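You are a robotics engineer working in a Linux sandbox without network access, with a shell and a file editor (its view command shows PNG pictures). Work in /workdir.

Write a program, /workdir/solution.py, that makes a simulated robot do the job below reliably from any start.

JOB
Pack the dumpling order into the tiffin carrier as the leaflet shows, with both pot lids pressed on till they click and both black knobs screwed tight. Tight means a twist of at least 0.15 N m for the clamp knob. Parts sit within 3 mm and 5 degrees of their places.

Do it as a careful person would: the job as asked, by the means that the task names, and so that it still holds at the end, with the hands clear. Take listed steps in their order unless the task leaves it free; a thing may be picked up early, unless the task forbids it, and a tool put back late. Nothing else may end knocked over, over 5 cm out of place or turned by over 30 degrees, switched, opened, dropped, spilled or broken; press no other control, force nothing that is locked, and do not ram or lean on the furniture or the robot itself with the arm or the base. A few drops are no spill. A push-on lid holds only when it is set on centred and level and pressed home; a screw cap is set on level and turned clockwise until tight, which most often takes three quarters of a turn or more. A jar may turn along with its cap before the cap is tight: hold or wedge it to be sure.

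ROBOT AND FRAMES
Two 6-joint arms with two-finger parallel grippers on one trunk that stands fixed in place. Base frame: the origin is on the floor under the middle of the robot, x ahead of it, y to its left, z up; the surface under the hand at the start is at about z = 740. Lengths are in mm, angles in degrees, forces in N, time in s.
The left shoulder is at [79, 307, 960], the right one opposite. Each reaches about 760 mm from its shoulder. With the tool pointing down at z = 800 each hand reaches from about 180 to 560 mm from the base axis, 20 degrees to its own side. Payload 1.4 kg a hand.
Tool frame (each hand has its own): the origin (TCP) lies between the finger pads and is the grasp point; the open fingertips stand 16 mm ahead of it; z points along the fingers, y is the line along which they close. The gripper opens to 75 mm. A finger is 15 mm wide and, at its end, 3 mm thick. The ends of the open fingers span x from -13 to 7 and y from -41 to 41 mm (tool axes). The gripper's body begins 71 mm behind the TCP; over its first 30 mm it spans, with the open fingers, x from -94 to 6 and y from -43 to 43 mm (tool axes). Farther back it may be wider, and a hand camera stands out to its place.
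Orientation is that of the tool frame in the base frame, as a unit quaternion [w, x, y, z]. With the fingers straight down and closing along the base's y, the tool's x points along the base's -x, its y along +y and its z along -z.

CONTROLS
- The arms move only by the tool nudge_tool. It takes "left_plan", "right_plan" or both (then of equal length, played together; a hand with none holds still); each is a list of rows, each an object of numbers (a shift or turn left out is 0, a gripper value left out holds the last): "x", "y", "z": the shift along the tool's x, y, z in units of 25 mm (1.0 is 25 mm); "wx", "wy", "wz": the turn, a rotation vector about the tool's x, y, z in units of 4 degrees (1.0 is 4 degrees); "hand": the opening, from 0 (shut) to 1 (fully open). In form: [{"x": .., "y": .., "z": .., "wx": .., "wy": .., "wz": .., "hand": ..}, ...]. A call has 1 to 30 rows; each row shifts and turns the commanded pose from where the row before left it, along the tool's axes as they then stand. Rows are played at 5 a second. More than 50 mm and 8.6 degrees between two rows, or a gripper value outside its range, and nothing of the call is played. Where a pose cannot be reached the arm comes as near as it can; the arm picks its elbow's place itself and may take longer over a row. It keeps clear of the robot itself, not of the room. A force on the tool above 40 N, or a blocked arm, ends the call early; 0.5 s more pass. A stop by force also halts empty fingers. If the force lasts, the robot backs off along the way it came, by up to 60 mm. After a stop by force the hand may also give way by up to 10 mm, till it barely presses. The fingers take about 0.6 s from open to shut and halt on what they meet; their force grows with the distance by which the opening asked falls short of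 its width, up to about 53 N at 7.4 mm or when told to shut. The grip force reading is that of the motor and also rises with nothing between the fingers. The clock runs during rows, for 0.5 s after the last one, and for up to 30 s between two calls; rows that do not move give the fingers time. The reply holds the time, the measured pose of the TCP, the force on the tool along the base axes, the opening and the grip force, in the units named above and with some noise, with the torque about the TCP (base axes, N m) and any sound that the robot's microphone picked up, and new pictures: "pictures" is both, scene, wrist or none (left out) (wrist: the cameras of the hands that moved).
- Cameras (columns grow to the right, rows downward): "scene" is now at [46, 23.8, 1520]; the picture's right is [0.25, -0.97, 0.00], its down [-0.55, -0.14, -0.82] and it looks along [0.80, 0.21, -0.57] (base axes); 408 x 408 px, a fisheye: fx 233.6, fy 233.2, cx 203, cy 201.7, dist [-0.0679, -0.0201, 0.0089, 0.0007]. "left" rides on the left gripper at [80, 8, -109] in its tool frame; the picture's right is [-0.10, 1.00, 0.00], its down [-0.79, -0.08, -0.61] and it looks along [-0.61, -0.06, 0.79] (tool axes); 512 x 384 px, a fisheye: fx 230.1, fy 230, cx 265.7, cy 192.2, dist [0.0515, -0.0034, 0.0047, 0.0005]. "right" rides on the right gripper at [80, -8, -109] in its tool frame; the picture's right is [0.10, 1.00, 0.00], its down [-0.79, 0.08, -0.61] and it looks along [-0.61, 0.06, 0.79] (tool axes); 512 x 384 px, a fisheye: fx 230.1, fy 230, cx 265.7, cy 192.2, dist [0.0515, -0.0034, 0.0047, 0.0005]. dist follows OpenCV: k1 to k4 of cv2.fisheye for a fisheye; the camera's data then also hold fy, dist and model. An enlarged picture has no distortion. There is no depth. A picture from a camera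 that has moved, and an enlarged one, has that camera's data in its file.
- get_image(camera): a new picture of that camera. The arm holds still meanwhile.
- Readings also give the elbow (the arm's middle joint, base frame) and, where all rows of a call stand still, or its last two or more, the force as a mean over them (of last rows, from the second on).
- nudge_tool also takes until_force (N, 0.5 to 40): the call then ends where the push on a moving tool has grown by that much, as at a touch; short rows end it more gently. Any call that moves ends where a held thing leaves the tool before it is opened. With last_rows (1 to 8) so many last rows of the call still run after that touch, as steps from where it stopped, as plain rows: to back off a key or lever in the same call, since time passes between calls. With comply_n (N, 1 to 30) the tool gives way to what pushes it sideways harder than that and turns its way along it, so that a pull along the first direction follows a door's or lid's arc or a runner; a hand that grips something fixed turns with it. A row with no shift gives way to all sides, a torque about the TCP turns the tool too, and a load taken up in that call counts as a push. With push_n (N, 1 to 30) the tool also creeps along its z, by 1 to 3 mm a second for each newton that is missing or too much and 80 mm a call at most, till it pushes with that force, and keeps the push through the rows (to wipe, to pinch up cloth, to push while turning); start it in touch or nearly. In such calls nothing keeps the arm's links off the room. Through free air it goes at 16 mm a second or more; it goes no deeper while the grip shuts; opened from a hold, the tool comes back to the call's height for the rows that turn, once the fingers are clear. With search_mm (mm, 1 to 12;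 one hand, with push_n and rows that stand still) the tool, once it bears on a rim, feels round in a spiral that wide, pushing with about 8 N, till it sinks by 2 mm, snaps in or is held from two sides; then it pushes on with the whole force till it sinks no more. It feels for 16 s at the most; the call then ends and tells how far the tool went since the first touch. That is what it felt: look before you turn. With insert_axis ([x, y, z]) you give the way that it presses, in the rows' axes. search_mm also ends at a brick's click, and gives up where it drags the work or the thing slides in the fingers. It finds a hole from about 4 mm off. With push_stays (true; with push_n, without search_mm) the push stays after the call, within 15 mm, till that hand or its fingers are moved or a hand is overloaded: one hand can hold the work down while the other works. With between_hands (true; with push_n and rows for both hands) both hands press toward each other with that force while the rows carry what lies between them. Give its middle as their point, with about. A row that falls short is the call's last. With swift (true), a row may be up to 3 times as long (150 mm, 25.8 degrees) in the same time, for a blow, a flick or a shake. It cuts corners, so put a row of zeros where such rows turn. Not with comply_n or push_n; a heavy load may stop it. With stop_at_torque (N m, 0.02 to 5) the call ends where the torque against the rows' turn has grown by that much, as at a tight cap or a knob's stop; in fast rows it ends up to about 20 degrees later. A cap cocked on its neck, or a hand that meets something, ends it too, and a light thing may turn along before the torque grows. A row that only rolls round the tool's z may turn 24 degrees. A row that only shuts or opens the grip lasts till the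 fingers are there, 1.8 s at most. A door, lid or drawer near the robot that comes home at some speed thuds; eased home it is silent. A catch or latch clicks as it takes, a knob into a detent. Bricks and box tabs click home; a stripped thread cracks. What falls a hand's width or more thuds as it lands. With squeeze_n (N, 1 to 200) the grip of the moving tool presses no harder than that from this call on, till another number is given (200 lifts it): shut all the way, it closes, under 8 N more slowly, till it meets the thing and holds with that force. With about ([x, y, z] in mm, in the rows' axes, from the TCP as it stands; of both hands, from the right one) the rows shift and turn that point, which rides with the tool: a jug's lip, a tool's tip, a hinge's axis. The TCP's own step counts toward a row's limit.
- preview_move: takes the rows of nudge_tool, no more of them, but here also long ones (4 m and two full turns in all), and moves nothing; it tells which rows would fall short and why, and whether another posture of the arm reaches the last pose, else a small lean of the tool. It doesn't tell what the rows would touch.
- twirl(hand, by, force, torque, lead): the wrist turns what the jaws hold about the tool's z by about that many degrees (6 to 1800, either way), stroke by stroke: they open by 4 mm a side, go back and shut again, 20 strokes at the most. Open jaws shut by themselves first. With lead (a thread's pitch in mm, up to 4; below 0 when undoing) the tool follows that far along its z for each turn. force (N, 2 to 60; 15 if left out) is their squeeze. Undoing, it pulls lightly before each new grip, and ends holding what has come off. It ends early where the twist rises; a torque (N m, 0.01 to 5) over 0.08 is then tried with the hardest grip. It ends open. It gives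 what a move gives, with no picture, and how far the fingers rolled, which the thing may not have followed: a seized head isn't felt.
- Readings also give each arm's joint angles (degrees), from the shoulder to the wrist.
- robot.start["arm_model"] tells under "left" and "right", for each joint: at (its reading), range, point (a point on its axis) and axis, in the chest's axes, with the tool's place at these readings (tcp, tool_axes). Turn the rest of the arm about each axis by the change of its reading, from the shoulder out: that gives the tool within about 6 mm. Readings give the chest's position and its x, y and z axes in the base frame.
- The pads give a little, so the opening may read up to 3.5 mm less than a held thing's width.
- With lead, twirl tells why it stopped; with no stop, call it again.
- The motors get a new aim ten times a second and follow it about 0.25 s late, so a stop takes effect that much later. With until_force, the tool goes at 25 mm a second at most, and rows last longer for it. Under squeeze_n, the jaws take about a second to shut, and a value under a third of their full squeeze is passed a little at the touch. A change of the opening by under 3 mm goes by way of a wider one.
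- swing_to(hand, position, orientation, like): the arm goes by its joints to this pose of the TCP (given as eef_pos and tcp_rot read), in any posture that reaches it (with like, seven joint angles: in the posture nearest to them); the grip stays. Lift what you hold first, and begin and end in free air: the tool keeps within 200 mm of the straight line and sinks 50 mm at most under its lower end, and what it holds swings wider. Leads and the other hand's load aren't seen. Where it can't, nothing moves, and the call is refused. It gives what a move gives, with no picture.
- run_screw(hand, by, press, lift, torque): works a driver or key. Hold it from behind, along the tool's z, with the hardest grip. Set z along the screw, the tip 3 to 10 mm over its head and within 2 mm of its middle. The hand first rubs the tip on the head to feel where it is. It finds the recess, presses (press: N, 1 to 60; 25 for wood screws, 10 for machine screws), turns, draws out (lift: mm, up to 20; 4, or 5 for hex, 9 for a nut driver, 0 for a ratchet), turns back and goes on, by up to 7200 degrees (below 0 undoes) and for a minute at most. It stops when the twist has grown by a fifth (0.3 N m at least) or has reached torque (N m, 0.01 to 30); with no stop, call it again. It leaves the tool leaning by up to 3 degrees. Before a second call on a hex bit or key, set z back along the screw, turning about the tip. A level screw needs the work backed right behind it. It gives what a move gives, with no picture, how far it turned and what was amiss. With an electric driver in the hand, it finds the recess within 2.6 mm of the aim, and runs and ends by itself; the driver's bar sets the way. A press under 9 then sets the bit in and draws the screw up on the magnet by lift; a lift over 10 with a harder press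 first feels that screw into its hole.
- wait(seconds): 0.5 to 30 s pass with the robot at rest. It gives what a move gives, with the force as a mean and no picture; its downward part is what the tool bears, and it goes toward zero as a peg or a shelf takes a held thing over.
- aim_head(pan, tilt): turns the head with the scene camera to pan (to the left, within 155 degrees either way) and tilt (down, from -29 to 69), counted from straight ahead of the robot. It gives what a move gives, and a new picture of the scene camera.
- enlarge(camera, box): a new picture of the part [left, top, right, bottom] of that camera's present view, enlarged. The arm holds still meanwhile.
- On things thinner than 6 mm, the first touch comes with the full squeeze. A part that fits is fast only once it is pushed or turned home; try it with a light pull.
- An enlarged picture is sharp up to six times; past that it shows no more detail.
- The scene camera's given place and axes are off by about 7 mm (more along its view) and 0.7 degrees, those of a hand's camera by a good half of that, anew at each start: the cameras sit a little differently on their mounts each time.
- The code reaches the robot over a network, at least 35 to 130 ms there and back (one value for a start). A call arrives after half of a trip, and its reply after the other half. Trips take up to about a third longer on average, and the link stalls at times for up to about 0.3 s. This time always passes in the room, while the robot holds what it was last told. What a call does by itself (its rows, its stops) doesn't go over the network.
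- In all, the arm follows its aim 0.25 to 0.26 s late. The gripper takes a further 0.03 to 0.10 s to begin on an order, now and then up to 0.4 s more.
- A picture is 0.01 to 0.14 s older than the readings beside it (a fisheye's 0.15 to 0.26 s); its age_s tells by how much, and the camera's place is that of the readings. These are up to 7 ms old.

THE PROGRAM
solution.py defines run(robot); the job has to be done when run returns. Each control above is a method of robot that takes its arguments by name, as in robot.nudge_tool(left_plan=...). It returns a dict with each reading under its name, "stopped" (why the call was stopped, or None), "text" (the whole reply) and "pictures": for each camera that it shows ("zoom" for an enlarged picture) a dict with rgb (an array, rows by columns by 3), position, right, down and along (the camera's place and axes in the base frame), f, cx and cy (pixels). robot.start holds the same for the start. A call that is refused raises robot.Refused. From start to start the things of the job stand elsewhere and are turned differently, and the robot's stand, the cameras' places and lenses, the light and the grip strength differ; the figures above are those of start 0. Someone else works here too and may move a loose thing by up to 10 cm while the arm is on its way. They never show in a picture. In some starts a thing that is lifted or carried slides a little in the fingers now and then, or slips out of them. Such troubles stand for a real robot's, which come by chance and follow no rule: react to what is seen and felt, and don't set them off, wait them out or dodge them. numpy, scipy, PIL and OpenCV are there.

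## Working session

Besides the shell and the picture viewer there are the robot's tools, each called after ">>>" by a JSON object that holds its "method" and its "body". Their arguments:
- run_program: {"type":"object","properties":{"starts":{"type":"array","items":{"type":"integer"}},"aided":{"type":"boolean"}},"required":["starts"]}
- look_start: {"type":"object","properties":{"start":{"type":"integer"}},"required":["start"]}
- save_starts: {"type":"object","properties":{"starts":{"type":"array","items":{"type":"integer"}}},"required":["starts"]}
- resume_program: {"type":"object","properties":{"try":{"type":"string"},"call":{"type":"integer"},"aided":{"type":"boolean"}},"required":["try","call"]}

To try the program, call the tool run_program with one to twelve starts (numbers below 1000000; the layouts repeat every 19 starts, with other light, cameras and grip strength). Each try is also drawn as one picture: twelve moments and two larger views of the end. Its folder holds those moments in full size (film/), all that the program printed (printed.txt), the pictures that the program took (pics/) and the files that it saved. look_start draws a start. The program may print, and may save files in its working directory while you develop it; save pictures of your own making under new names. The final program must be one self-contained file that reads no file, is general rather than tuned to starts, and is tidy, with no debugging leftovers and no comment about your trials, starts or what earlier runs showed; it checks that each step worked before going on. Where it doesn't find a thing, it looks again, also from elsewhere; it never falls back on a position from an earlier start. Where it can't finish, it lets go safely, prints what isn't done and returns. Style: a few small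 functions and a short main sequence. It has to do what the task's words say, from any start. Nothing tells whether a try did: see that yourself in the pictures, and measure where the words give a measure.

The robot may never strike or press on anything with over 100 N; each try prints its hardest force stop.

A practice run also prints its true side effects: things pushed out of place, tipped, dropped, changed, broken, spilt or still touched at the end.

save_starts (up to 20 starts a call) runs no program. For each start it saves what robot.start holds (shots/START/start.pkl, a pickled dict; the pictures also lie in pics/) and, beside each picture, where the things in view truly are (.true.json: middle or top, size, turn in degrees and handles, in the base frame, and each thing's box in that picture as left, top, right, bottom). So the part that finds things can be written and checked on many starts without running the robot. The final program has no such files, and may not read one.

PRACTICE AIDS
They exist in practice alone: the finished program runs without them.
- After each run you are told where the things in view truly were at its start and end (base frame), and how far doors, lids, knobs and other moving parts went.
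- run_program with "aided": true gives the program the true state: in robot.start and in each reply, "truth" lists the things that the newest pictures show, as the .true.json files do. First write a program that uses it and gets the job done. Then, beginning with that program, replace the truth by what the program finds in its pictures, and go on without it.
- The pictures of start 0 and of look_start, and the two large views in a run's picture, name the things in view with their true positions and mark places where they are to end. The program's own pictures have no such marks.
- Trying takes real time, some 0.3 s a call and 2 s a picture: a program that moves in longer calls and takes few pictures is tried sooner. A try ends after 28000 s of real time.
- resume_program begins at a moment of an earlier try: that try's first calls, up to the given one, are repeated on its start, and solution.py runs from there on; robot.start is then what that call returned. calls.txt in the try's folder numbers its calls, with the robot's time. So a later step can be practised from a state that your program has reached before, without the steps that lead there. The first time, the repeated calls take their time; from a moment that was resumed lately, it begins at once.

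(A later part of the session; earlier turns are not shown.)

```bash
cd /workdir; cat src/h_moves* | head -420
```

```text
# ---------------------------------------------------------------- picking up and setting down

# For each kind: the squeeze, and the width of what lies between the fingers.
GRIPS = {"parcel": (2.5, 23.5), "pot": (25, 38), "dish": (25, 35), "lid": (30, 45), "knob": (40, 25.7),
         "cover": (50, 23), "handle": (50, 14.4), "tipped parcel": (2.5, 14.5)}
TIN_GRIP = (200, 2.8)
GIVE = 2.8                  # fingers that stop so far short of a parcel's width hold it and can't crush it
SNUG, TIGHT = 0.2, 0.3      # a knob's twist (N m); tight leaves room for the error of the reading
THREAD_TURNS = 6            # about so many turns, of 1 mm each, bring a knob down
ROOM = Thing("room", np.eye(4))


def park(world, arm):
    if abs(arm.target - PARKED).max() > 5:
        arm.follow(route(world, arm, PARKED, arm.width))


def travel(world, arm, goal, opening=None):
    arm.follow(route(world, arm, arm.aim(goal), opening or arm.width), opening)


def use(world, arm):
    """Gets the other arm out of this one's way."""
    for other in world.arms:
        if other is not arm:
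            park(world, other)
    if world.busy is not arm:
        arm.reset()
    world.busy = arm


def back_off(world, arm, thing):
    arm.go(backed(arm.hand.T, way_out(world, arm, arm.hand.T, arm.width, thing) or 56), 9)


def see(world, arm, thing, shift):
    """Looks at a thing that may be off by about shift: along the rod that it is on, any way if aloft, else flat."""
    freedom = level(shift, shift * 30 / thing.shape.size * bool(thing.shape.period))
    if thing.parent and thing.parent.kind == "frame":
        freedom = np.array([0, 0, shift, 0, 0, 0])
    elif is_aloft(thing) and thing.shape.big:
        freedom = shift * np.array([1, 1, 1, 1, .5, .5])
    share, seen = world.look(arm, {thing: freedom}, reach=max(6, 1.6 * shift))[thing]
    expect(share > (.25 if thing.parent else .4) and seen > 8, "the %s is not where it was" % thing.kind)


def reach_for(world, arm, thing, tool, opening, doubt=4.0):
    """Brings the open fingers round the thing, to the pose tool in its frame; the thing may be off by doubt."""
    back = way_out(world, arm, thing.T @ tool, opening, thing)
    expect(back, "no room for the hand at the %s" % thing.kind)
    travel(world, arm, backed(thing.T @ tool, back), opening)
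    see(world, arm, thing, doubt)
    arm.arrive(backed(thing.T @ tool, 26), 1.5)
    see(world, arm, thing, .4 * doubt)
    arm.go(thing.T @ tool, 7)
    if 1.4 < arm.miss(thing.T @ tool) < 7:
        arm.trim(.6)
        arm.arrive(thing.T @ tool, 1.4, tries=3)
    expect(arm.miss(thing.T @ tool) < 4, "the hand can't get to the %s" % thing.kind)


def is_gripped(arm, thing):
    return arm.width > max(GRIPS.get(thing.kind, TIN_GRIP)[1] - 5, 1.2) and arm.squeeze > .8


def shut(arm, thing):
    """Shuts the fingers; on a parcel only part way."""
    force, width = GRIPS.get(thing.kind, TIN_GRIP)
    arm.grip(*((width - GIVE, force, 4) if "parcel" in thing.kind else (0, force)))


def shut_on(arm, thing):
    """Grips the thing; a parcel anew from farther out if the fingers hardly press."""
    force, width = GRIPS.get(thing.kind, TIN_GRIP)
    if "parcel" not in thing.kind:
        return shut(arm, thing)
    for _ in range(2):
        if arm.width < width + 3 and arm.squeeze < 1.2:
            arm.grip(width + 7, force)
        if arm.width > width + 3:
            shut(arm, thing)


def release(arm, thing):
    """Opens the fingers. Should they jam against something as they open, they shut again and try a little higher."""
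    for _ in range(4):
        if arm.grip(release_width(thing)) > release_width(thing) - 2:
            return
        shut(arm, thing)
        arm.go(shifted(arm.true(arm.target), 2.5 * UP))
    arm.grip(release_width(thing))


def take_hold(arm, thing, pick, hold):
    """Shuts the fingers on the thing, which from then on rides with them (see Grasp)."""
    tool, width = thing.T @ pick, GRIPS.get(thing.kind, TIN_GRIP)[1]
    shut_on(arm, thing)
    expect(is_gripped(arm, thing) and arm.width < width + 4, "the fingers missed the %s" % thing.kind)
    plumb = pose(R=rot(0, np.degrees(np.arctan2(-hold[2, 0], -hold[2, 2])), 0))
    arm.pads.local = pose(apply(inv(arm.hand.T), tool[:3, 3]) * (1, 0, 1)) @ plumb
    arm.held, arm.origin = thing, (tool, thing.at[2])
    thing.parent, thing.local = arm.pads, inv(hold @ plumb)
    if thing.kind == "parcel":
        thing.shape = parcel_shape(arm.width + .5)


def pick_up(world, arm, thing, grasp):
    use(world, arm)
    world.upright.discard(thing)
    reach_for(world, arm, thing, grasp.pick, grasp.opening)
    tool = thing.T @ grasp.pick
    up = way_out(world, arm, tool, grasp.opening, thing, load_of(thing, grasp.hold)) or 40
    take_hold(arm, thing, grasp.pick, grasp.hold)
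    arm.go(shifted(tool, up * UP), 10)
    arm.trim()
    check_held(world, arm, 3, .8)


def check_held(world, arm, across=.25, down=1.5, close=(), wary=False):
    """Measures how the thing lies in the fingers; it may have moved so far across and down."""
    thing = arm.held
    expect(is_gripped(arm, thing), "the %s has slipped out" % thing.kind)
    shares = world.look(arm, {arm.pads: slide(thing, across, down)}, close, 3 + 1.7 * max(across, down), wary)
    share, seen = shares[thing]
    expect(share > .35 or seen < 8, "the %s has shifted in the fingers" % thing.kind)
    return shares


def holding_at(arm, T):
    """The tool's pose at which what it holds is at T."""
    return T @ inv(arm.held.T) @ arm.hand.T


def clearance_over(world, arm, T, least=-2.0):
    """How far above T the held thing is in the open; None if the hand can't lift it there."""
    tool = holding_at(arm, T)
    return way_out(world, arm, tool, release_width(arm.held), arm.held, load_of(arm.held, inv(T) @ tool), least)


def easiest_seat(world, arm, holder, options):
    """Of poses in the holder's frame, each with a cost, the easiest for the thing as it lies in the hand."""
    poses, costs = map(np.array, zip(*options))
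    costs = costs + strain(arm, holding_at(arm, holder.T @ poses))
    for least, k in itertools.product((NEAR, 0, -2), costs.argsort()[:min(80, np.isfinite(costs).sum())]):
        if clearance_over(world, arm, holder.T @ poses[k], least):
            return poses[k]
    raise Setback("no room to set the %s down" % arm.held.kind)


def bring(world, arm, goal):
    """Carries the held thing to the open air over its goal."""
    travel(world, arm, holding_at(arm, shifted(goal, (clearance_over(world, arm, goal) or 60) * UP)))


def align(world, arm, holder, seat, height, tolerance, close=False):
    """Holds the thing over its seat (a pose in the holder's frame), by eye."""
    thing = arm.held
    ends = [(x, 0, 0) for x in (-1, 1)] * np.array(thing.shape.corners[:, 0].max() * .9 * bool(thing.shape.period))
    for k in range(5):
        spots = [(apply(thing.T, end + (0, 0, 12)), 70) for end in np.unique(ends, axis=0)] if close and k else ()
        shares = check_held(world, arm, close=spots, wary=close and k == 1)
        carrier = {part: shares[part] for part in world.stack()}
        expect(agreement(carrier) > .25 or not k and sum(seen for _, seen in carrier.values()) < 60,
               "the carrier is not where it was")
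        tool, spots = holding_at(arm, shifted(holder.T @ seat, height * UP)), apply(inv(arm.hand.T) @ thing.T, ends)
        if k and arm.miss(tool, spots) < tolerance + .2 * (k - 1):
            return
        arm.arrive(tool, .9 * tolerance, spots)


def let_go(world, arm, holder, seat):
    """Opens the fingers and draws them back."""
    thing = arm.held
    release(arm, thing)
    arm.held, arm.bias, thing.shape = None, arm.bias * .3, SHAPES[thing.kind]
    thing.parent, thing.local = None if holder is ROOM else holder, flat(*seat[:3, 3], yaw_of(seat))
    back_off(world, arm, thing)


def leave_at(world, arm, spot):
    bring(world, arm, spot)
    check_held(world, arm)
    arm.arrive(holding_at(arm, shifted(spot, 10 * UP)), 2)
    arm.go(holding_at(arm, spot), 4)
    let_go(world, arm, ROOM, spot)


def set_down(world, arm, spot):
    """Sets the held thing on the table."""
    thing = arm.held
    leave_at(world, arm, spot)
    thing.local[2, 3] = TABLE
    see(world, arm, thing, 2.5)
    if thing.kind == "parcel":
        world.upright.add(thing)


def hover(world, arms, thing):
    """Takes one of the hands to where its camera looks straight down on the thing, if one gets there."""
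    poses = np.array([pose(thing.at, attitude(yaw, pitch)) @ pose((-55, 0, -back))
                      for yaw in range(0, 360, 15) for pitch in (0, -10, -20) for back in (70, 90)])
    costs = np.array([np.maximum(10 - arm.room(poses), 0) + norm(arm.joints(poses) - arm.q, axis=1) / 20 for arm in arms])
    for a, k in zip(*np.unravel_index(costs.argsort(None), costs.shape)):
        arm = arms[a]
        if arm.room(poses[k]) > 0 and clearance(world, arm, arm.joints(poses[[k]]), arm.width, None) > WIDE:
            use(world, arm)
            travel(world, arm, poses[k])
            return arm


def look_down(world, arm, thing, place):
    """Measures from straight above how far a thing lies off its place in its tin; 5 degrees count as 3 mm."""
    hover(world, [arm], thing)
    freedom = level(2.5, 3 * bool(thing.shape.period))
    share, seen = world.look(arm, {thing: freedom}, [(thing.at + 15 * UP, 120)])[thing]
    expect(share > .25 and seen > 8, "the %s is not in its place" % thing.kind)
    error = gap(place, thing.local)
    return max(norm(error[:2]), .6 * abs(error[5]))


def set_over(world, arm, thing, hold, target):
    """Grips a thing that lies off its place in a tin and sets it over, lifting it only just."""
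    width = release_width(thing)
    hold = shifted(hold, max(5.5 - apply(hold, box((-7, 7), (-width / 2, width / 2), [16]))[:, 2].min(), 0) * UP)
    with contextlib.suppress(Setback):
        reach_for(world, arm, thing, hold, width + 3, doubt=0)
        shut_on(arm, thing)
        goal = thing.parent.T @ target @ hold @ pose(apply(inv(thing.T @ hold), arm.hand.at) * (1, 0, 1))
        arm.arrive(goal, .9, ((-20, 0, 0), (20, 0, 0)))
        thing.local = target
    release(arm, thing)
    arm.bias = arm.bias * .3
    back_off(world, arm, thing)


def set_in(world, arm, tin, seat):
    """Sets the held thing into its bay or ring, and sets it over while it is seen off its place."""
    thing, place = arm.held, flat(*seat[:3, 3], yaw_of(seat))
    bring(world, arm, tin.T @ seat)
    align(world, arm, tin, seat, 10, 1.1)
    arm.go(holding_at(arm, shifted(tin.T @ seat, -UP)), 4)
    hold = inv(flat(*thing.at[:2], tin.at[2] + place[2, 3], yaw_of(thing.T))) @ arm.hand.T
    let_go(world, arm, tin, place)
    off, target = look_down(world, arm, thing, place), place
    for enough in np.linspace(2, 2.7, 8):
        if enough < off < 7:
            set_over(world, arm, thing, hold, target)
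            off = look_down(world, arm, thing, place)
            target = shifted(target, np.clip(gap(thing.local, place)[:3], -3, 3) * .4)
    expect(off < 7, "the %s is off its place" % thing.kind)
    if off > 3:
        print("Not quite done: a %s lies %.1f mm off its place in the %s" % (thing.kind, off, tin.kind))


def cap(world, arm, tin, seat):
    """Sets the held lid on its pot; unless it clicks at once, the shut fingers press it home."""
    lid, arm.clicked = arm.held, False
    pot = min(world.of_kind("pot"), key=lambda pot: norm(pot.at - apply(tin.T, seat[:3, 3])))
    bring(world, arm, tin.T @ seat)
    world.look(arm, {pot: level(.4, 0)})
    seat = flat(*pot.local[:2, 3], seat[2, 3], yaw_of(seat))
    align(world, arm, tin, seat, 12, 1, close=True)
    arm.go(holding_at(arm, shifted(tin.T @ seat, -3 * UP)), 3)
    let_go(world, arm, tin, seat)
    if not arm.clicked:
        arm, grasp = stand_over(world, lid)
        arm.clicked, top = False, backed(pose((0, 0, 10), grasp.hold[:3, :3]), 16)
        reach_for(world, arm, lid, backed(top, 5), 0)
        for depth in (9, 16, 24):
            if not arm.clicked:
                arm.go(backed(lid.T @ top, -depth), 4)
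        arm.go(backed(lid.T @ top, 60), 9)
    expect(arm.clicked, "the lid doesn't click")


def stand_over(world, thing):
    """The arm and the upright grasp with which to work on a thing where it is."""
    way = find_way(world, thing, [(thing.T, 0)], upright=True)
    expect(way, "no hand gets at the %s" % thing.kind)
    use(world, way.arm)
    return way.arm, way.grasp


def is_home(world, arm, thing):
    """Whether a thing on the rods has gone all the way down."""
    seat, spots = thing.local, thing.shape.corners * (1, 1, 0)
    close = [(apply(thing.T, (0, 0, 10)), max(2.4 * thing.shape.size, 80))]
    freedom = np.array([.7, .7, 3, 2, 2, .5] if thing.shape.big else [.3, .3, 3, 0, 0, 0])
    share, _ = world.look(arm, {thing: freedom}, close)[thing]
    proud, thing.local = (apply(thing.local, spots)[:, 2] - seat[2, 3]).max(), seat
    return share > .4 and proud < 5


def feel_down(arm, tool):
    """Goes down to the pose; where something holds the hand up, it feels round in small circles, twisting a little."""
    arm.go(tool, 2.5)
    high = arm.hand.at[2] - tool[2, 3]
    if high > 5:
        arm.follow([arm.aim(shifted(tool, rot(0, 0, angle) @ (3, 0, high - 4), 1.5 * np.sin(np.radians(1.5 * angle)) * UP))
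                    for angle in range(0, 721, 30)])
        arm.go(tool, 2.5)


def thread(world, arm, frame, seat):
    """Lowers the held thing's eyes over the rods, down to its seat. After a miss it aims a little nearer or farther."""
    thing = arm.held
    eyes = np.array([(x, 0, EYE_TOP - 3 if "tin" in thing.kind else 0) for x in ((-ROD, ROD) if thing.shape.big else [0])])
    above, depth = ROD_TOP - eyes[0, 2] - seat[2, 3], 10 if thing.shape.big else 15
    bring(world, arm, frame.T @ seat)
    for shift in (0, 1.3, -2.6, 1.3, 2.6, -5.2, 2.6):
        arm.pads.local = arm.pads.local @ pose((shift, 0, 0))
        align(world, arm, frame, seat, above + 4.5, 1.2 if thing.shape.big else .9, close=True)
        feel_down(arm, holding_at(arm, shifted(frame.T @ seat, (above - depth) * UP)))
        check_held(world, arm, down=3, close=[(p, 70) for p in apply(thing.T, eyes)], wary=True)
        at = apply(inv(frame.T) @ thing.T, eyes)
        if at[:, 2].max() < ROD_TOP - depth + 5.5 and norm(abs(at[:, :2]) - (ROD, 0), axis=1).max() < 4:
            break
        arm.go(shifted(arm.hand.T, 14 * UP), 5)
    else:
        raise Setback("the %s won't go onto the rods" % thing.kind)
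    for height in [*np.arange(above - 50, 10, -45), 6] if above > 25 else ():
        arm.go(holding_at(arm, shifted(frame.T @ seat, height * UP)), 5)
        check_held(world, arm)
    arm.go(holding_at(arm, shifted(frame.T @ seat, -2.5 * UP)), 4)
    let_go(world, arm, frame, seat)
    if not is_home(world, arm, thing):
        thing.attach(None)
        raise Setback("the %s hasn't gone down the rods" % thing.kind)


def turn_knob(world, arm, knob, poses):
    """Gives the knob one stroke, step by step from where it resists, and goes back. Returns whether it is tight."""
    arm.grip(0)
    expect(is_gripped(arm, knob), "the fingers missed the knob")
    resists = knob in world.snug or play({arm: [arm.aim(T) for T in poses[2::2]]}, stop_at_torque=SNUG)
    done = likeness(poses, arm.hand.T).argmax()
    while resists and arm.twist < TIGHT and done + 1 < len(poses):
        done += 1
        arm.follow([arm.aim(poses[done])])
    tight = arm.twist >= TIGHT and arm.miss(poses[done]) < 5
    world.turns[knob] += done * STEP / 360
    if resists and world.turns[knob] > THREAD_TURNS - 1.5:
        world.snug.add(knob)
    arm.grip(KNOB_OPENING)
    arm.follow([arm.aim(T) for T in poses[:done + 1:2][::-1]])
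    return tight


def screw(world, knob, turns):
    """Turns a knob down its rod till it is tight or has had so many turns in all. Returns whether it is tight."""
    arm, stroke = find_stroke(world, knob)
    use(world, arm)
    reach_for(world, arm, knob, stroke[0], KNOB_OPENING, doubt=1.5)
    while not (tight := turn_knob(world, arm, knob, knob.T @ stroke)) and world.turns[knob] < turns:
        see(world, arm, knob, .4)
        knob.local[2, 3] = KNOB_SEAT + max(THREAD_TURNS - 1 - world.turns[knob], 0)
        if arm.miss(knob.T @ stroke[0]) > 1.3:
            arm.arrive(knob.T @ stroke[0], 1.3, tries=3)
    back_off(world, arm, knob)
    arm.reset()
    expect(world.turns[knob] > THREAD_TURNS - 2.5, "the knob binds before it is down")
    return tight


# ---------------------------------------------------------------- making room, and bringing things within reach

def put_aside(world, thing, spots):
    """Carries the thing to one of the spots (the first ones rather), if a hand can."""
    goals = [(T, k / 4) for k, spot in enumerate(spots) for T in alike(thing, spot)]
    way = goals and find_way(world, thing, goals)
    if way:
        pick_up(world, way.arm, thing, way.grasp)
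        set_down(world, way.arm, easiest_seat(world, way.arm, ROOM, goals))
    return bool(way)


def clear_away(world, thing, reserved):
    return put_aside(world, thing, itertools.islice(free_spots(world, thing, reserved), 24))


def clear_front(world, thing):
    """Takes away something that lies in front of the thing, best to where the grown carrier won't shut it in."""
    frame, grown = world.stack()[0], copy.copy(world)
    grown.things = world.things + [Thing("red tin", frame.T @ flat(0, 0, PLATE + k * TIN_HEIGHT)) for k in range(3)]

    def stays_in_reach(other, spot):
        with other.supposed(spot):
            return find_way(grown, other, [(spot, 0)], tries=20)

    front = thing.at + np.outer(np.arange(0, 130, 20), (-1, 0, 0)) + 10 * UP
    gaps = {other: other.distance(front).min() for other in world.things if not other.parent and other not in (thing, frame)}
    for careful, other in itertools.product((True, False), sorted((t for t in gaps if gaps[t] < 60), key=gaps.get)):
        spots = itertools.islice(free_spots(world, other, [Thing(other.kind, other.T)]), 40)
        if put_aside(world, other, (spot for spot in spots if not careful or stays_in_reach(other, spot))):
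            return
    raise Setback("the %s is out of reach" % thing.kind)


def rake(world, thing, arm, tool, stroke):
    """Draws the thing toward the robot with the shut fingers, and finds it anew."""
    use(world, arm)
    hook = inv(thing.T) @ tool
    travel(world, arm, shifted(tool, 32 * UP), 0)
    see(world, arm, thing, 4)
    arm.arrive(shifted(thing.T @ hook, 18 * UP), 1.5)
    see(world, arm, thing, 1.5)
    arm.go(thing.T @ hook, 5)
    arm.go(shifted(thing.T @ hook, stroke), 7)
    thing.T = shifted(thing.T, stroke)
    arm.go(shifted(arm.hand.T, 40 * UP), 7)
    park(world, arm)
    world.forget(thing)
    world.survey()


def bring_near(world, thing, goals):
    """For a thing that no hand carries to a goal in one go: sets it down half way, rakes it, or clears its front."""
    def leads_on(spot):
        with thing.supposed(spot):
            way = find_way(world, thing, goals, tries=40)
```

```bash
cd /workdir; nproc; ls -d runs/05* runs/049* | head -30; for d in runs/05[01]*; do echo $d; stat -c '%y %n' $d/* 2>/dev/null | sort | sed -n '1p;$p'; done; R=$(ls -d runs/051*154* 2>/dev/null); echo $R; ls $R | head -20
```

```text
2
runs/049_start137
runs/049_start143
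runs/049_start146
runs/049_start149
runs/050_start145
runs/050_start147
runs/050_start148
runs/050_start152
runs/051_start153
runs/051_start154
runs/051_start157
runs/051_start158
runs/050_start145
1970-01-01 00:00:00.000000000 +0000 runs/050_start145/calls.txt
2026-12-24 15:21:51.265600647 +0000 runs/050_start145/film
runs/050_start147
1970-01-01 00:00:00.000000000 +0000 runs/050_start147/calls.txt
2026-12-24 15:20:56.885598354 +0000 runs/050_start147/film
runs/050_start148
1970-01-01 00:00:00.000000000 +0000 runs/050_start148/calls.txt
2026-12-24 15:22:25.197602078 +0000 runs/050_start148/film
runs/050_start152
1970-01-01 00:00:00.000000000 +0000 runs/050_start152/calls.txt
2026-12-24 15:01:32.677549249 +0000 runs/050_start152/film
runs/051_start153
1970-01-01 00:00:00.000000000 +0000 runs/051_start153/calls.txt
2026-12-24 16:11:06.949725313 +0000 runs/051_start153/film
runs/051_start154
1970-01-01 00:00:00.000000000 +0000 runs/051_start154/calls.txt
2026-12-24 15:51:03.669674561 +0000 runs/051_start154/film
runs/051_start157
1970-01-01 00:00:00.000000000 +0000 runs/051_start157/calls.txt
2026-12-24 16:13:12.969730628 +0000 runs/051_start157/film
runs/051_start158
1970-01-01 00:00:00.000000000 +0000 runs/051_start158/calls.txt
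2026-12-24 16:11:41.553726773 +0000 runs/051_start158/film
runs/051_start154
calls.txt
film
film.png
pics
printed.txt
solution.py
```

```bash
cd /workdir; for d in $(find runs -maxdepth 2 -name calls.txt | sort | tail -16); do echo "$d $(wc -l < $d) $(stat -c '%y' $d | cut -c12-19) $(tail -1 $d | cut -c1-60)"; done; f=$(find runs -name calls.txt | grep 051 | grep 154); sed -n 232,250p $f | cut -c1-260
```

```text
runs/048_start140/calls.txt 1068 00:00:00 1068 1810.1 s swing_to
runs/048_start141/calls.txt 656 00:00:00 656 1060.8 s swing_to
runs/048_start142/calls.txt 1079 00:00:00 1079 1842.5 s swing_to
runs/048_start144/calls.txt 1235 00:00:00 1235 2190.2 s swing_to
runs/049_start137/calls.txt 1123 00:00:00 1123 1964.7 s swing_to
runs/049_start143/calls.txt 688 00:00:00 688 999.0 s swing_to
runs/049_start146/calls.txt 1001 00:00:00 1001 1563.1 s swing_to
runs/049_start149/calls.txt 1114 00:00:00 1114 1910.1 s swing_to
runs/050_start145/calls.txt 1074 00:00:00 1074 1840.8 s swing_to
runs/050_start147/calls.txt 1031 00:00:00 1031 1782.5 s swing_to
runs/050_start148/calls.txt 1104 00:00:00 1104 1922.6 s swing_to
runs/050_start152/calls.txt 630 00:00:00 630 1072.9 s swing_to
runs/051_start153/calls.txt 1094 00:00:00 1094 1922.7 s swing_to
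runs/051_start154/calls.txt 736 00:00:00 736 1122.8 s swing_to
runs/051_start157/calls.txt 1111 00:00:00 1111 2003.9 s swing_to
runs/051_start158/calls.txt 1087 00:00:00 1087 2022.3 s swing_to
232 394.8 s nudge_tool
233 396.6 s nudge_tool
234 398.4 s nudge_tool
235 400.1 s nudge_tool
236 400.2 s get_image
237 402.2 s nudge_tool
238 404.0 s nudge_tool
239 405.7 s nudge_tool
240 405.8 s get_image
241 407.7 s nudge_tool
242 407.8 s get_image
243 410.0 s nudge_tool
244 414.1 s nudge_tool
245 414.1 s get_image
246 421.1 s nudge_tool
247 421.2 s get_image
248 423.4 s nudge_tool
249 424.9 s nudge_tool
250 426.1 s nudge_tool
```

```bash
cd /workdir; for d in runs/03[0-9]* runs/04[0-9]*; do echo "$d $(wc -l < $d/calls.txt) $(stat -c '%y' $d/film 2>/dev/null | cut -c9-19)"; done | tail -70; stat -c '%y %n' dev/pure_v*.py
```

```text
runs/030_start30 1182 24 06:55:57
runs/031_start30 1116 24 07:14:51
runs/032_start118 1082 24 08:20:18
runs/032_start121 1041 24 08:19:11
runs/032_start122 1027 24 08:17:59
runs/032_start123 1143 24 08:23:41
runs/033_start124 1226 24 09:24:32
runs/033_start126 1102 24 09:19:42
runs/033_start128 1088 24 09:18:50
runs/033_start129 1165 24 09:22:40
runs/034_start118 44 24 09:30:43
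runs/034_start121 73 24 09:31:27
runs/034_start124 86 24 09:31:48
runs/034_start126 44 24 09:30:41
runs/035_start118 232 24 09:40:33
runs/035_start121 232 24 09:40:05
runs/035_start124 234 24 09:40:22
runs/035_start126 234 24 09:40:29
runs/036_start118 434 24 09:57:52
runs/036_start121 439 24 09:57:53
runs/036_start124 436 24 09:57:54
runs/036_start126 367 24 09:56:00
runs/037_start0  24 10:03:47
runs/038_start115 1221 24 10:56:37
runs/038_start117 1015 24 10:48:12
runs/038_start131 1027 24 10:49:19
runs/038_start132 1157 24 10:53:24
runs/039_start120 398 24 11:13:59
runs/039_start133 647 24 11:25:46
runs/039_start135 1062 24 11:44:53
runs/039_start138 518 24 11:21:07
runs/040_start120 40 24 11:51:01
runs/040_start133 40 24 11:50:59
runs/040_start135 51 24 11:51:18
runs/040_start138 40 24 11:51:02
runs/041_start120 81 24 11:54:37
runs/041_start133 81 24 11:54:37
runs/041_start135 80 24 11:54:33
runs/041_start138 80 24 11:54:32
runs/043_start120 89 24 12:07:58
runs/043_start133 88 24 12:07:52
runs/043_start135 68 24 12:07:39
runs/043_start138 65 24 12:07:12
runs/044_start133 448 24 12:29:09
runs/045_start133 436 24 12:32:49
runs/046_start133 487 24 12:37:07
runs/047_start133 481 24 12:42:05
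runs/048_start140 1068 24 13:33:09
runs/048_start141 656 24 13:15:16
runs/048_start142 1079 24 13:33:39
runs/048_start144 1235 24 13:40:00
runs/049_start137 1123 24 14:32:40
runs/049_start143 688 24 14:06:27
runs/049_start146 1001 24 14:18:39
runs/049_start149 1114 24 14:31:09
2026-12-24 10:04:02.492543588 +0000 dev/pure_v1.py
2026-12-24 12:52:16.666505099 +0000 dev/pure_v2.py
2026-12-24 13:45:50.422519655 +0000 dev/pure_v3.py
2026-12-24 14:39:00.614584776 +0000 dev/pure_v4.py
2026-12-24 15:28:15.542192364 +0000 dev/pure_v5.py
bash: runs/037_start0/calls.txt: No such file or directory
```

```bash
cd /workdir; cut -c1-220 runs/051_start154/printed.txt | head -40; grep -n "def withdraw" -A32 src/i_main*; grep -n "def lay_down" -A22 src/i_main*; grep -n "    def go" -A22 src/e_arm*; grep -n "    def grip" -A16 src/e_arm*; grep -n "^def play" -A40 src/e_arm*
```

```text
Setback after 1 steps: stopped in row 5 (left hand): the held thing left the tool; the commanded pose is now the measured one
Setback after 3 steps: the parcel has slipped out
Setback after 3 steps: the parcel has shifted in the fingers
Setback after 7 steps: the parcel is not where it was
Setback after 7 steps: the fingers missed the parcel
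Setback after 7 steps: the fingers missed the parcel
Setback after 7 steps: the fingers missed the parcel
Setback after 7 steps: the fingers missed the parcel
Setback after 7 steps: the fingers missed the parcel
Setback after 7 steps: the fingers missed the parcel
Not done: placing the parcel (yellow tin)
Not done: placing the red tin (frame)
Not done: placing the dish (red tin)
Not done: placing the pot (red tin)
Not done: placing the pot (red tin)
Not done: placing the lid (red tin)
Not done: placing the lid (red tin)
Not done: placing the cover (frame)
Not done: placing the handle (frame)
Not done: placing the knob (frame)
Not done: placing the knob (frame)
Not done: screwing down the knob (frame)
Not done: screwing down the knob (frame)
Not done: screwing down the knob (frame)
Not done: screwing down the knob (frame)
84:def withdraw(world, arm):
85-    """Ends whatever the hand was doing: it lays down what it still holds, opens and parks."""
86-    if thing := arm.held:
87-        shut_on(arm, thing)
88-        if is_gripped(arm, thing):
89-            lay_down(world, arm)
90-        else:
91-            arm.held = None
92-            world.forget(thing)
93-    if abs(arm.target - PARKED).max() > 5:
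94-        arm.grip(min(arm.width + 8, 75))
95-        if clearance(world, arm, arm.q[None], arm.width, None)[0] < WIDE:
96-            arm.go(backed(arm.hand.T, 40), 8)
97-        park(world, arm)
98-    arm.reset()
99-
100-
101-def find_missing(world):
102-    """Looks for what the scene camera didn't find with the hands' cameras."""
103-    for arm, (x, y) in itertools.product(world.arms, ((480, 120), (480, 380), (380, 200))):
104-        if world.missing():
105-            use(world, arm)
106-            travel(world, arm, outlook(arm, x, y, 960, pitch=15), 75)
107-            world.look(arm)
108-            world.seek(TopView([arm.snap()], world.bounds))
109-    expect(not world.missing(), "not found: %s" % ", ".join(world.missing()))
110-
111-
112-def clear_hands(world):
113-    for arm in world.arms:
114-        withdraw(world, arm)
115-
116-
72:def lay_down(world, arm):
73-    """Lifts the held thing clear and puts it on a free spot that the hand reaches, or back where it was taken."""
74-    thing, (tool, floor) = arm.held, arm.origin
75-    arm.go(shifted(arm.hand.T, (clearance_over(world, arm, thing.T) or 20) * UP), 6)
76-    world.look(arm, {arm.pads: slide(thing, 6, 6)}, reach=14)
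77-    back = tool @ inv(arm.hand.T) @ thing.T
78-    goals = [(shifted(back, (floor - apply(back, thing.shape.corners)[:, 2].min()) * UP), 2 + tilt_of(back) + floor - TABLE)]
79-    for k, spot in enumerate(itertools.islice(free_spots(world, thing), 200)):
80-        goals += [(T, k / 20) for T in alike(thing, spot)[::1 if thing.shape.period else 3]]
81-    set_down(world, arm, easiest_seat(world, arm, ROOM, goals))
82-
83-
84-def withdraw(world, arm):
85-    """Ends whatever the hand was doing: it lays down what it still holds, opens and parks."""
86-    if thing := arm.held:
87-        shut_on(arm, thing)
88-        if is_gripped(arm, thing):
89-            lay_down(world, arm)
90-        else:
91-            arm.held = None
92-            world.forget(thing)
93-    if abs(arm.target - PARKED).max() > 5:
94-        arm.grip(min(arm.width + 8, 75))
163:    def go(self, goal, step=20.0):
164-        """Goes to the goal in a straight line."""
165-        self.follow([self.aim(T) for T in between(self.true(self.target), goal, step, step / 4)])
166-        expect(self.miss(goal) < 35, "the %s hand is blocked" % self.side)
167-
168-    def trim(self, share=.85):
169-        """Makes up for how far the arm is off its aim."""
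170-        bias = self.bias + share * (self.target - self.q)
171-        self.bias = bias / max(abs(bias).max() / 4, 1)
172-
173-    def miss(self, goal, spots=((0, 0, 0),)):
174-        """How far the spots (tool frame) are from where the goal has them; height counts less."""
175-        return norm((apply(goal, spots) - apply(self.hand.T, spots)) * (1, 1, .55), axis=1).max()
176-
177-    def arrive(self, goal, tolerance, spots=((0, 0, 0),), tries=4):
178-        """Comes down to the goal again and again, always the same way, till it is met."""
179-        wanted = self.aim(goal)
180-        back = self.aim(shifted(goal, 5 * UP)) - wanted
181-        back += np.where(abs(back) > .15, np.sign(back), -self.sense) * .25
182-        for k in range(tries):
183-            self.follow([*sweep(self.target, wanted + back, 2), *(wanted + back * share for share in (1, .5, 0))])
184-            if self.miss(goal, spots) < tolerance or k == tries - 1:
185-                return
195:    def grip(self, opening, force=200, rest=1):
196-        self.take(self.robot.nudge_tool(**{self.side + "_plan": [{"hand": opening / 75}] + [{}] * rest}, squeeze_n=force))
197-        return self.width
198-
199-    def snap(self, around=None, size=60):
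200-        """A view of the hand's camera: all of it, or enlarged to size (mm) round a point."""
201-        if around is None:
202-            return View(self.robot.get_image(camera=self.side)["pictures"][self.side], self.camera)
203-        return enlarged(self.robot, self.side, self.whole, around, size)
204-
205-
206-def play(paths, opening=None, **stop):
207-    """Takes each arm through its joint angles and lets it come to rest. Returns whether the stop asked for ended it."""
208-    commands = {arm: arm.commands(path) for arm, path in paths.items()}
209-    stages = [{arm: arm.command for arm in paths}]
210-    for goals in zip(*commands.values()):
211-        lines = [between(stages[-1][arm], goal, 48, 8.4) for arm, goal in zip(paths, goals)]
206:def play(paths, opening=None, **stop):
207-    """Takes each arm through its joint angles and lets it come to rest. Returns whether the stop asked for ended it."""
208-    commands = {arm: arm.commands(path) for arm, path in paths.items()}
209-    stages = [{arm: arm.command for arm in paths}]
210-    for goals in zip(*commands.values()):
211-        lines = [between(stages[-1][arm], goal, 48, 8.4) for arm, goal in zip(paths, goals)]
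212-        stages += [{arm: line[min(k, len(line) - 1)] for arm, line in zip(paths, lines)}
213-                   for k in range(max(map(len, lines)))]
214-    stages += stages[-1:] * 2
215-    for first in range(0, len(stages) - 1, 30):
216-        poses = {arm: [stage[arm] for stage in stages[first:first + 31]] for arm in paths}
217-        plans = {arm.side + "_plan": [row(A, B, opening) for A, B in zip(line, line[1:])] for arm, line in poses.items()}
218-        reply = next(iter(paths)).robot.nudge_tool(**plans, **stop)
219-        for arm, line in poses.items():
220-            arm.command = line[-1]
221-            arm.take(reply)
222-        if reply["stopped"]:
223-            expect(stop and "torque" in reply["stopped"], reply["stopped"])
224-            return True
225-    return False
226-
227-
228-def row(A, B, opening):
229-    step = inv(A) @ B
230-    values = dict(zip(("x", "y", "z", "wx", "wy", "wz"), np.r_[step[:3, 3] / 25, rotvec(step) / 4].round(5).tolist()))
231-    return values if opening is None else {**values, "hand": opening / 75}
232-
233-
234-def enlarged(robot, name, whole, around, size):
235-    middle, half = whole.pixels(around), whole.f[0] * size / 2 / norm(around - whole.camera.at)
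236-    half = min(max(half, whole.size[0] / 12), whole.size[1] / 2 - 1)
237-    middle = np.clip(middle, half, whole.size - half)
238-    area = [int(v) for v in (*(middle - half), *(middle + half))]
239-    return View(robot.enlarge(camera=name, box=area)["pictures"]["zoom"], whole.camera)
240-
241-
```

>>> {"method": "run_program", "body": {"starts": [155,150,151,156], "aided": false}}

```text
start 155: the program ran to its end; ended at 1802 s after 1031 calls; force stops 0; side effects: none; picture: runs/052_start155/film.png
truly, at the start (base frame, mm): carrier frame middle [613.0, 121.0, 815.0], turned -97.0 degrees; parcel tin middle [704.0, 391.0, 758.0], turned -93.0 degrees; steamed leaf parcel middle [488.0, 567.0, 748.0], turned -17.0 degrees; steamed leaf parcel middle [568.0, 334.0, 748.0], turned 72.0 degrees; steamed leaf parcel middle [457.0, 443.0, 748.0], turned 159.0 degrees; parcel tin middle [570.0, -110.0, 758.0], turned -90.0 degrees; steamed leaf parcel middle [443.0, 306.0, 748.0], turned -38.0 degrees; steamed leaf parcel middle [508.0, 226.0, 748.0], turned 17.0 degrees; steamed leaf parcel middle [431.0, 146.0, 748.0], turned -28.0 degrees; sauce tin middle [587.0, 501.0, 758.0], turned -91.0 degrees; sauce pot middle [491.0, 58.0, 751.0], turned -176.0 degrees; sauce pot middle [419.0, 38.0, 751.0], turned -117.0 degrees; chilli dish middle [450.0, -287.0, 750.0], turned -86.0 degrees; tin cover middle [756.0, -165.0, 747.0], turned -3.0 degrees; carrying handle middle [744.0, 82.0, 762.0], turned -88.0 degrees; sauce pot lid middle [515.0, 143.0, 745.0], turned -92.0 degrees
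truly, at the end (base frame, mm): carrier frame middle [418.0, 8.0, 815.0], turned -92.0 degrees; parcel tin middle [418.0, 8.0, 765.0], turned 88.0 degrees; parcel tin middle [418.0, 7.0, 801.0], turned -92.0 degrees; sauce tin middle [418.0, 7.0, 837.0], turned 88.0 degrees; tin cover middle [418.0, 7.0, 862.0], turned 88.0 degrees; carrying handle middle [419.0, 7.0, 891.0], turned -92.0 degrees; clamp knob middle [415.0, -88.0, 881.0], turned -171.0 degrees; clamp knob middle [421.0, 103.0, 881.0], turned 21.0 degrees
Setback after 0 steps: the pot is not where it was

start 150: the program ran to its end; ended at 1154 s after 726 calls; force stops 0; side effects: tiffin parcel1 broken; picture: runs/052_start150/film.png
truly, at the start (base frame, mm): carrier frame middle [534.0, 16.0, 815.0], turned -99.0 degrees; parcel tin middle [595.0, 305.0, 758.0], turned -91.0 degrees; steamed leaf parcel middle [362.0, 462.0, 748.0], turned -39.0 degrees; steamed leaf parcel middle [364.0, 320.0, 748.0], turned -11.0 degrees; steamed leaf parcel middle [549.0, 474.0, 748.0], turned -173.0 degrees; parcel tin middle [443.0, -224.0, 758.0], turned -91.0 degrees; steamed leaf parcel middle [348.0, 201.0, 748.0], turned 0.0 degrees; steamed leaf parcel middle [342.0, 265.0, 748.0], turned 2.0 degrees; steamed leaf parcel middle [423.0, 100.0, 748.0], turned 77.0 degrees; sauce tin middle [470.0, 266.0, 758.0], turned -91.0 degrees; sauce pot middle [360.0, 86.0, 751.0], turned -151.0 degrees; sauce pot middle [331.0, -16.0, 751.0], turned 98.0 degrees; chilli dish middle [376.0, -394.0, 750.0], turned 134.0 degrees; tin cover middle [672.0, -299.0, 747.0], turned 80.0 degrees; carrying handle middle [625.0, 15.0, 762.0], turned 85.0 degrees; sauce pot lid middle [342.0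, -146.0, 745.0], turned 80.0 degrees
truly, at the end (base frame, mm): carrier frame middle [435.0, 2.0, 815.0], turned -92.0 degrees; parcel tin middle [436.0, 2.0, 765.0], turned -92.0 degrees; steamed leaf parcel middle [437.0, 50.0, 795.0], turned -2.0 degrees; steamed leaf parcel middle [434.0, -50.0, 795.0], turned 176.0 degrees; parcel tin middle [435.0, 1.0, 801.0], turned -92.0 degrees; steamed leaf parcel middle [437.0, 54.0, 773.0], turned -3.0 degrees; sauce tin middle [470.0, 266.0, 758.0], turned -91.0 degrees; sauce pot middle [352.0, 135.0, 751.0], turned 105.0 degrees; sauce pot middle [339.0, 206.0, 751.0], turned 130.0 degrees; chilli dish middle [376.0, -394.0, 750.0], turned 134.0 degrees; tin cover middle [672.0, -299.0, 747.0], turned 80.0 degrees; carrying handle middle [625.0, 15.0, 762.0], turned 85.0 degrees; sauce pot lid middle [342.0, -146.0, 745.0], turned 80.0 degrees; sauce pot lid middle [318.0, -244.0, 745.0], turned 86.0 degrees; clamp knob middle [551.0, -147.0, 747.0], turned 154.0 degrees
Setback after 2 steps: the parcel is off its place
Not quite done: a parcel lies 3.7 mm off its place in the blue tin
Setback after 7 steps: the hand can't get to the pot
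Setback after 7 steps: the hand can't get to the pot
Setback after 7 steps: the hand can't get to the pot
Setback after 7 steps: the parcel is out of reach
Setback after 7 steps: the parcel is out of reach
Setback after 7 steps: the parcel is out of reach
Setback after 7 steps: the parcel is out of reach
Setback after 7 steps: the parcel is out of reach
Setback after 7 steps: the parcel is out of reach
Setback after 7 steps: the parcel is out of reach
Setback after 7 steps: the parcel is out of reach
Not done: placing the parcel (yellow tin)
Not done: placing the red tin (frame)
Not done: placing the dish (red tin)
Not done: placing the pot (red tin)
Not done: placing the pot (red tin)
Not done: placing the lid (red tin)
Not done: placing the lid (red tin)
Not done: placing the cover (frame)
Not done: placing the handle (frame)
Not done: placing the knob (frame)
Not done: placing the knob (frame)
Not done: screwing down the knob (frame)
Not done: screwing down the knob (frame)
Not done: screwing down the knob (frame)
Not done: screwing down the knob (frame)

start 151: the program ran to its end; ended at 2284 s after 1386 calls; force stops 0; side effects: none; picture: runs/052_start151/film.png
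truly, at the start (base frame, mm): carrier frame middle [651.0, 129.0, 815.0], turned -93.0 degrees; parcel tin middle [742.0, 380.0, 758.0], turned -88.0 degrees; steamed leaf parcel middle [494.0, 505.0, 748.0], turned 93.0 degrees; steamed leaf parcel middle [491.0, 439.0, 748.0], turned 0.0 degrees; steamed leaf parcel middle [486.0, 387.0, 748.0], turned -172.0 degrees; parcel tin middle [634.0, -121.0, 758.0], turned -90.0 degrees; steamed leaf parcel middle [560.0, 575.0, 748.0], turned 70.0 degrees; steamed leaf parcel middle [501.0, 292.0, 748.0], turned 1.0 degrees; steamed leaf parcel middle [557.0, 200.0, 748.0], turned -102.0 degrees; sauce tin middle [617.0, 361.0, 758.0], turned -82.0 degrees; sauce pot middle [561.0, 89.0, 751.0], turned -22.0 degrees; sauce pot middle [498.0, -21.0, 751.0], turned 117.0 degrees; chilli dish middle [562.0, -294.0, 750.0], turned -58.0 degrees; tin cover middle [763.0, -151.0, 747.0], turned -87.0 degrees; carrying handle middle [747.0, 144.0, 762.0], turned -75.0 degrees; sauce pot lid middle [524.0, -126.0, 745.0], turned 87.0 degrees
truly, at the end (base frame, mm): carrier frame middle [465.0, -3.0, 815.0], turned -90.0 degrees; parcel tin middle [465.0, -4.0, 765.0], turned -90.0 degrees; parcel tin middle [465.0, -4.0, 801.0], turned -90.0 degrees; sauce tin middle [465.0, -3.0, 837.0], turned -90.0 degrees; tin cover middle [466.0, -2.0, 862.0], turned -90.0 degrees; carrying handle middle [466.0, -3.0, 891.0], turned -90.0 degrees; clamp knob middle [465.0, -99.0, 881.0], turned -59.0 degrees; clamp knob middle [465.0, 93.0, 881.0], turned 177.0 degrees
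Setback after 0 steps: the lid is not where it was

start 156: the program ran to its end; ended at 1759 s after 1003 calls; force stops 0; side effects: none; picture: runs/052_start156/film.png
truly, at the start (base frame, mm): carrier frame middle [618.0, -18.0, 815.0], turned -86.0 degrees; parcel tin middle [695.0, 242.0, 758.0], turned -90.0 degrees; steamed leaf parcel middle [465.0, 292.0, 748.0], turned 120.0 degrees; steamed leaf parcel middle [549.0, 412.0, 748.0], turned -161.0 degrees; steamed leaf parcel middle [442.0, 207.0, 748.0], turned -21.0 degrees; parcel tin middle [547.0, -256.0, 758.0], turned -90.0 degrees; steamed leaf parcel middle [446.0, -85.0, 748.0], turned -88.0 degrees; steamed leaf parcel middle [469.0, 131.0, 748.0], turned 18.0 degrees; steamed leaf parcel middle [514.0, 71.0, 748.0], turned 11.0 degrees; sauce tin middle [576.0, 215.0, 758.0], turned -94.0 degrees; sauce pot middle [436.0, -192.0, 751.0], turned 11.0 degrees; sauce pot middle [520.0, -84.0, 751.0], turned -173.0 degrees; chilli dish middle [469.0, -508.0, 750.0], turned 60.0 degrees; tin cover middle [728.0, -301.0, 747.0], turned -75.0 degrees; carrying handle middle [709.0, 11.0, 762.0], turned -95.0 degrees; sauce pot lid middle [546.0, -469.0, 745.0], turned 148.0 degrees
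truly, at the end (base frame, mm): carrier frame middle [415.0, -7.0, 815.0], turned -92.0 degrees; parcel tin middle [415.0, -7.0, 765.0], turned -92.0 degrees; parcel tin middle [415.0, -8.0, 801.0], turned -92.0 degrees; sauce tin middle [414.0, -7.0, 837.0], turned -92.0 degrees; tin cover middle [414.0, -8.0, 862.0], turned 88.0 degrees; carrying handle middle [415.0, -8.0, 891.0], turned -92.0 degrees; clamp knob middle [418.0, 89.0, 881.0], turned 127.0 degrees; clamp knob middle [412.0, -103.0, 881.0], turned -139.0 degrees
```

```bash
cd /workdir/dev; export OMP_NUM_THREADS=1 OPENBLAS_NUM_THREADS=1; cat vs2.py | head -40; cat vs.py | head -40; for s in 155 151 156; do echo == $s; cut -c1-250 ../runs/052_start$s/printed.txt; done; echo == 153; cut -c1-250 ../runs/051_start153/printed.txt
```

```text
"""the last close-up from above of each of the nine things set into tins, and of the two lids"""
from vs import *
rows=[]
for run in sys.argv[1:]:
    P=pics(run); by={p[0]:p for p in P}; L=[]; lids=[]
    for p in P:
        if p[1]=='zoom' and p[2]['position'][2]>1400:
            a,b=by.get(p[0]-1),by.get(p[0]-2)
            if a and b and a[1]=='zoom' and a[2]['position'][2]<1400 and b[1] in('left','right') and 380<a[2]['f']<720 and a[2]['along'][2]<-.7:
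                if L and a[0]-L[-1][0]<20: L[-1]=a
                else: L.append(a)
    after=[p for p in P if p[0]>L[-1][0] and p[1]=='zoom' and p[2]['position'][2]>1400]
    def green(p):
        im=cv2.imread(p[3]); h,w=im.shape[:2]; hsv=cv2.cvtColor(im[h//4:3*h//4,w//8:7*w//8],cv2.COLOR_BGR2HSV)
        return ((abs(hsv[...,0]-67.)<12)&(hsv[...,1]>70)).mean()
    t=[tile(a,s=190) for a in L[:10]]; t+=[np.zeros((190,190,3),np.uint8)]*(9-len(t)); print(run,[a[0] for a in L])
    rows.append(np.hstack(t[:9]+[tile(max(after,key=green),s=190)]))
cv2.imwrite('/workdir/pics/a.png',np.vstack(rows))
"""check sheet of pure runs: last wrist close-up of each packed thing, last scene close-up, last picture of each hand"""
import sys,glob,json,cv2,numpy as np,os
def pics(run):
    out=[]
    for f in glob.glob(f'/workdir/runs/{run}/pics/*.png'):
        n,name=os.path.basename(f)[:-4].split('_',1)
        try: j=json.load(open(f[:-4]+'.json'))
        except Exception: continue
        out.append((int(n),name,j,f))
    return sorted(out,key=lambda p:p[0])
def tile(p,crop=None,s=256):
    im=cv2.imread(p[3])
    if crop: im=im[crop[1]:crop[3],crop[0]:crop[2]]
    im=cv2.resize(im,(s,s),interpolation=cv2.INTER_AREA); im=np.uint8(np.clip(im*(235/np.percentile(im,99)),0,255))
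    cv2.putText(im,str(p[0]),(3,14),0,.5,(0,255,255),1); return im
if __name__=='__main__':
    rows=[]
    for run in sys.argv[1:]:
        P=pics(run); sc=[p for p in P if p[1]=='zoom' and p[2]['position'][2]>1400]
        # scene close-ups just before each tier is covered: by the colour of the top tin
        def share(p,h0,h1):
            im=cv2.imread(p[3]); h,w=im.shape[:2]; hsv=cv2.cvtColor(im[h//4:3*h//4,w//6:5*w//6],cv2.COLOR_BGR2HSV)
            return (((hsv[...,0]-h0)%180<h1-h0)&(hsv[...,1]>90)&(hsv[...,2]>30)).mean()
        # look_down: a hand picture, one wrist zoom and one scene zoom, with the camera looking steeply at the stack
        by={p[0]:p for p in P}; L=[]
        for p in sc:
            a,b,c=by.get(p[0]-1),by.get(p[0]-2),by.get(p[0]-3)
            if a and b and a[1]=='zoom' and a[2]['position'][2]<1400 and b[1] in('left','right'):
                L.append(a)
        def mm(a):
            pos,al=np.array(a[2]['position']),np.array(a[2]['along']); return al[2]
        L=[a for a in L if mm(a)<-.93]
        t=[tile(a,s=150) for a in L[:12]]; t+=[np.zeros((150,150,3),np.uint8)]*(12-len(t))
        last=[[p for p in P if p[1]==s][-1] for s in('left','right')]
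        big=[tile(p,(126,40,406,320),300) for p in last]+[tile(sc[-1],s=300)]
        rows.append(np.hstack([np.vstack([np.hstack(t[:6]),np.hstack(t[6:])])]+big)); print(run,[a[0] for a in L])
    cv2.imwrite('/workdir/pics/a.png',np.vstack(rows))
== 155
Setback after 0 steps: the pot is not where it was
== 151
Setback after 0 steps: the lid is not where it was
== 156
== 153
```

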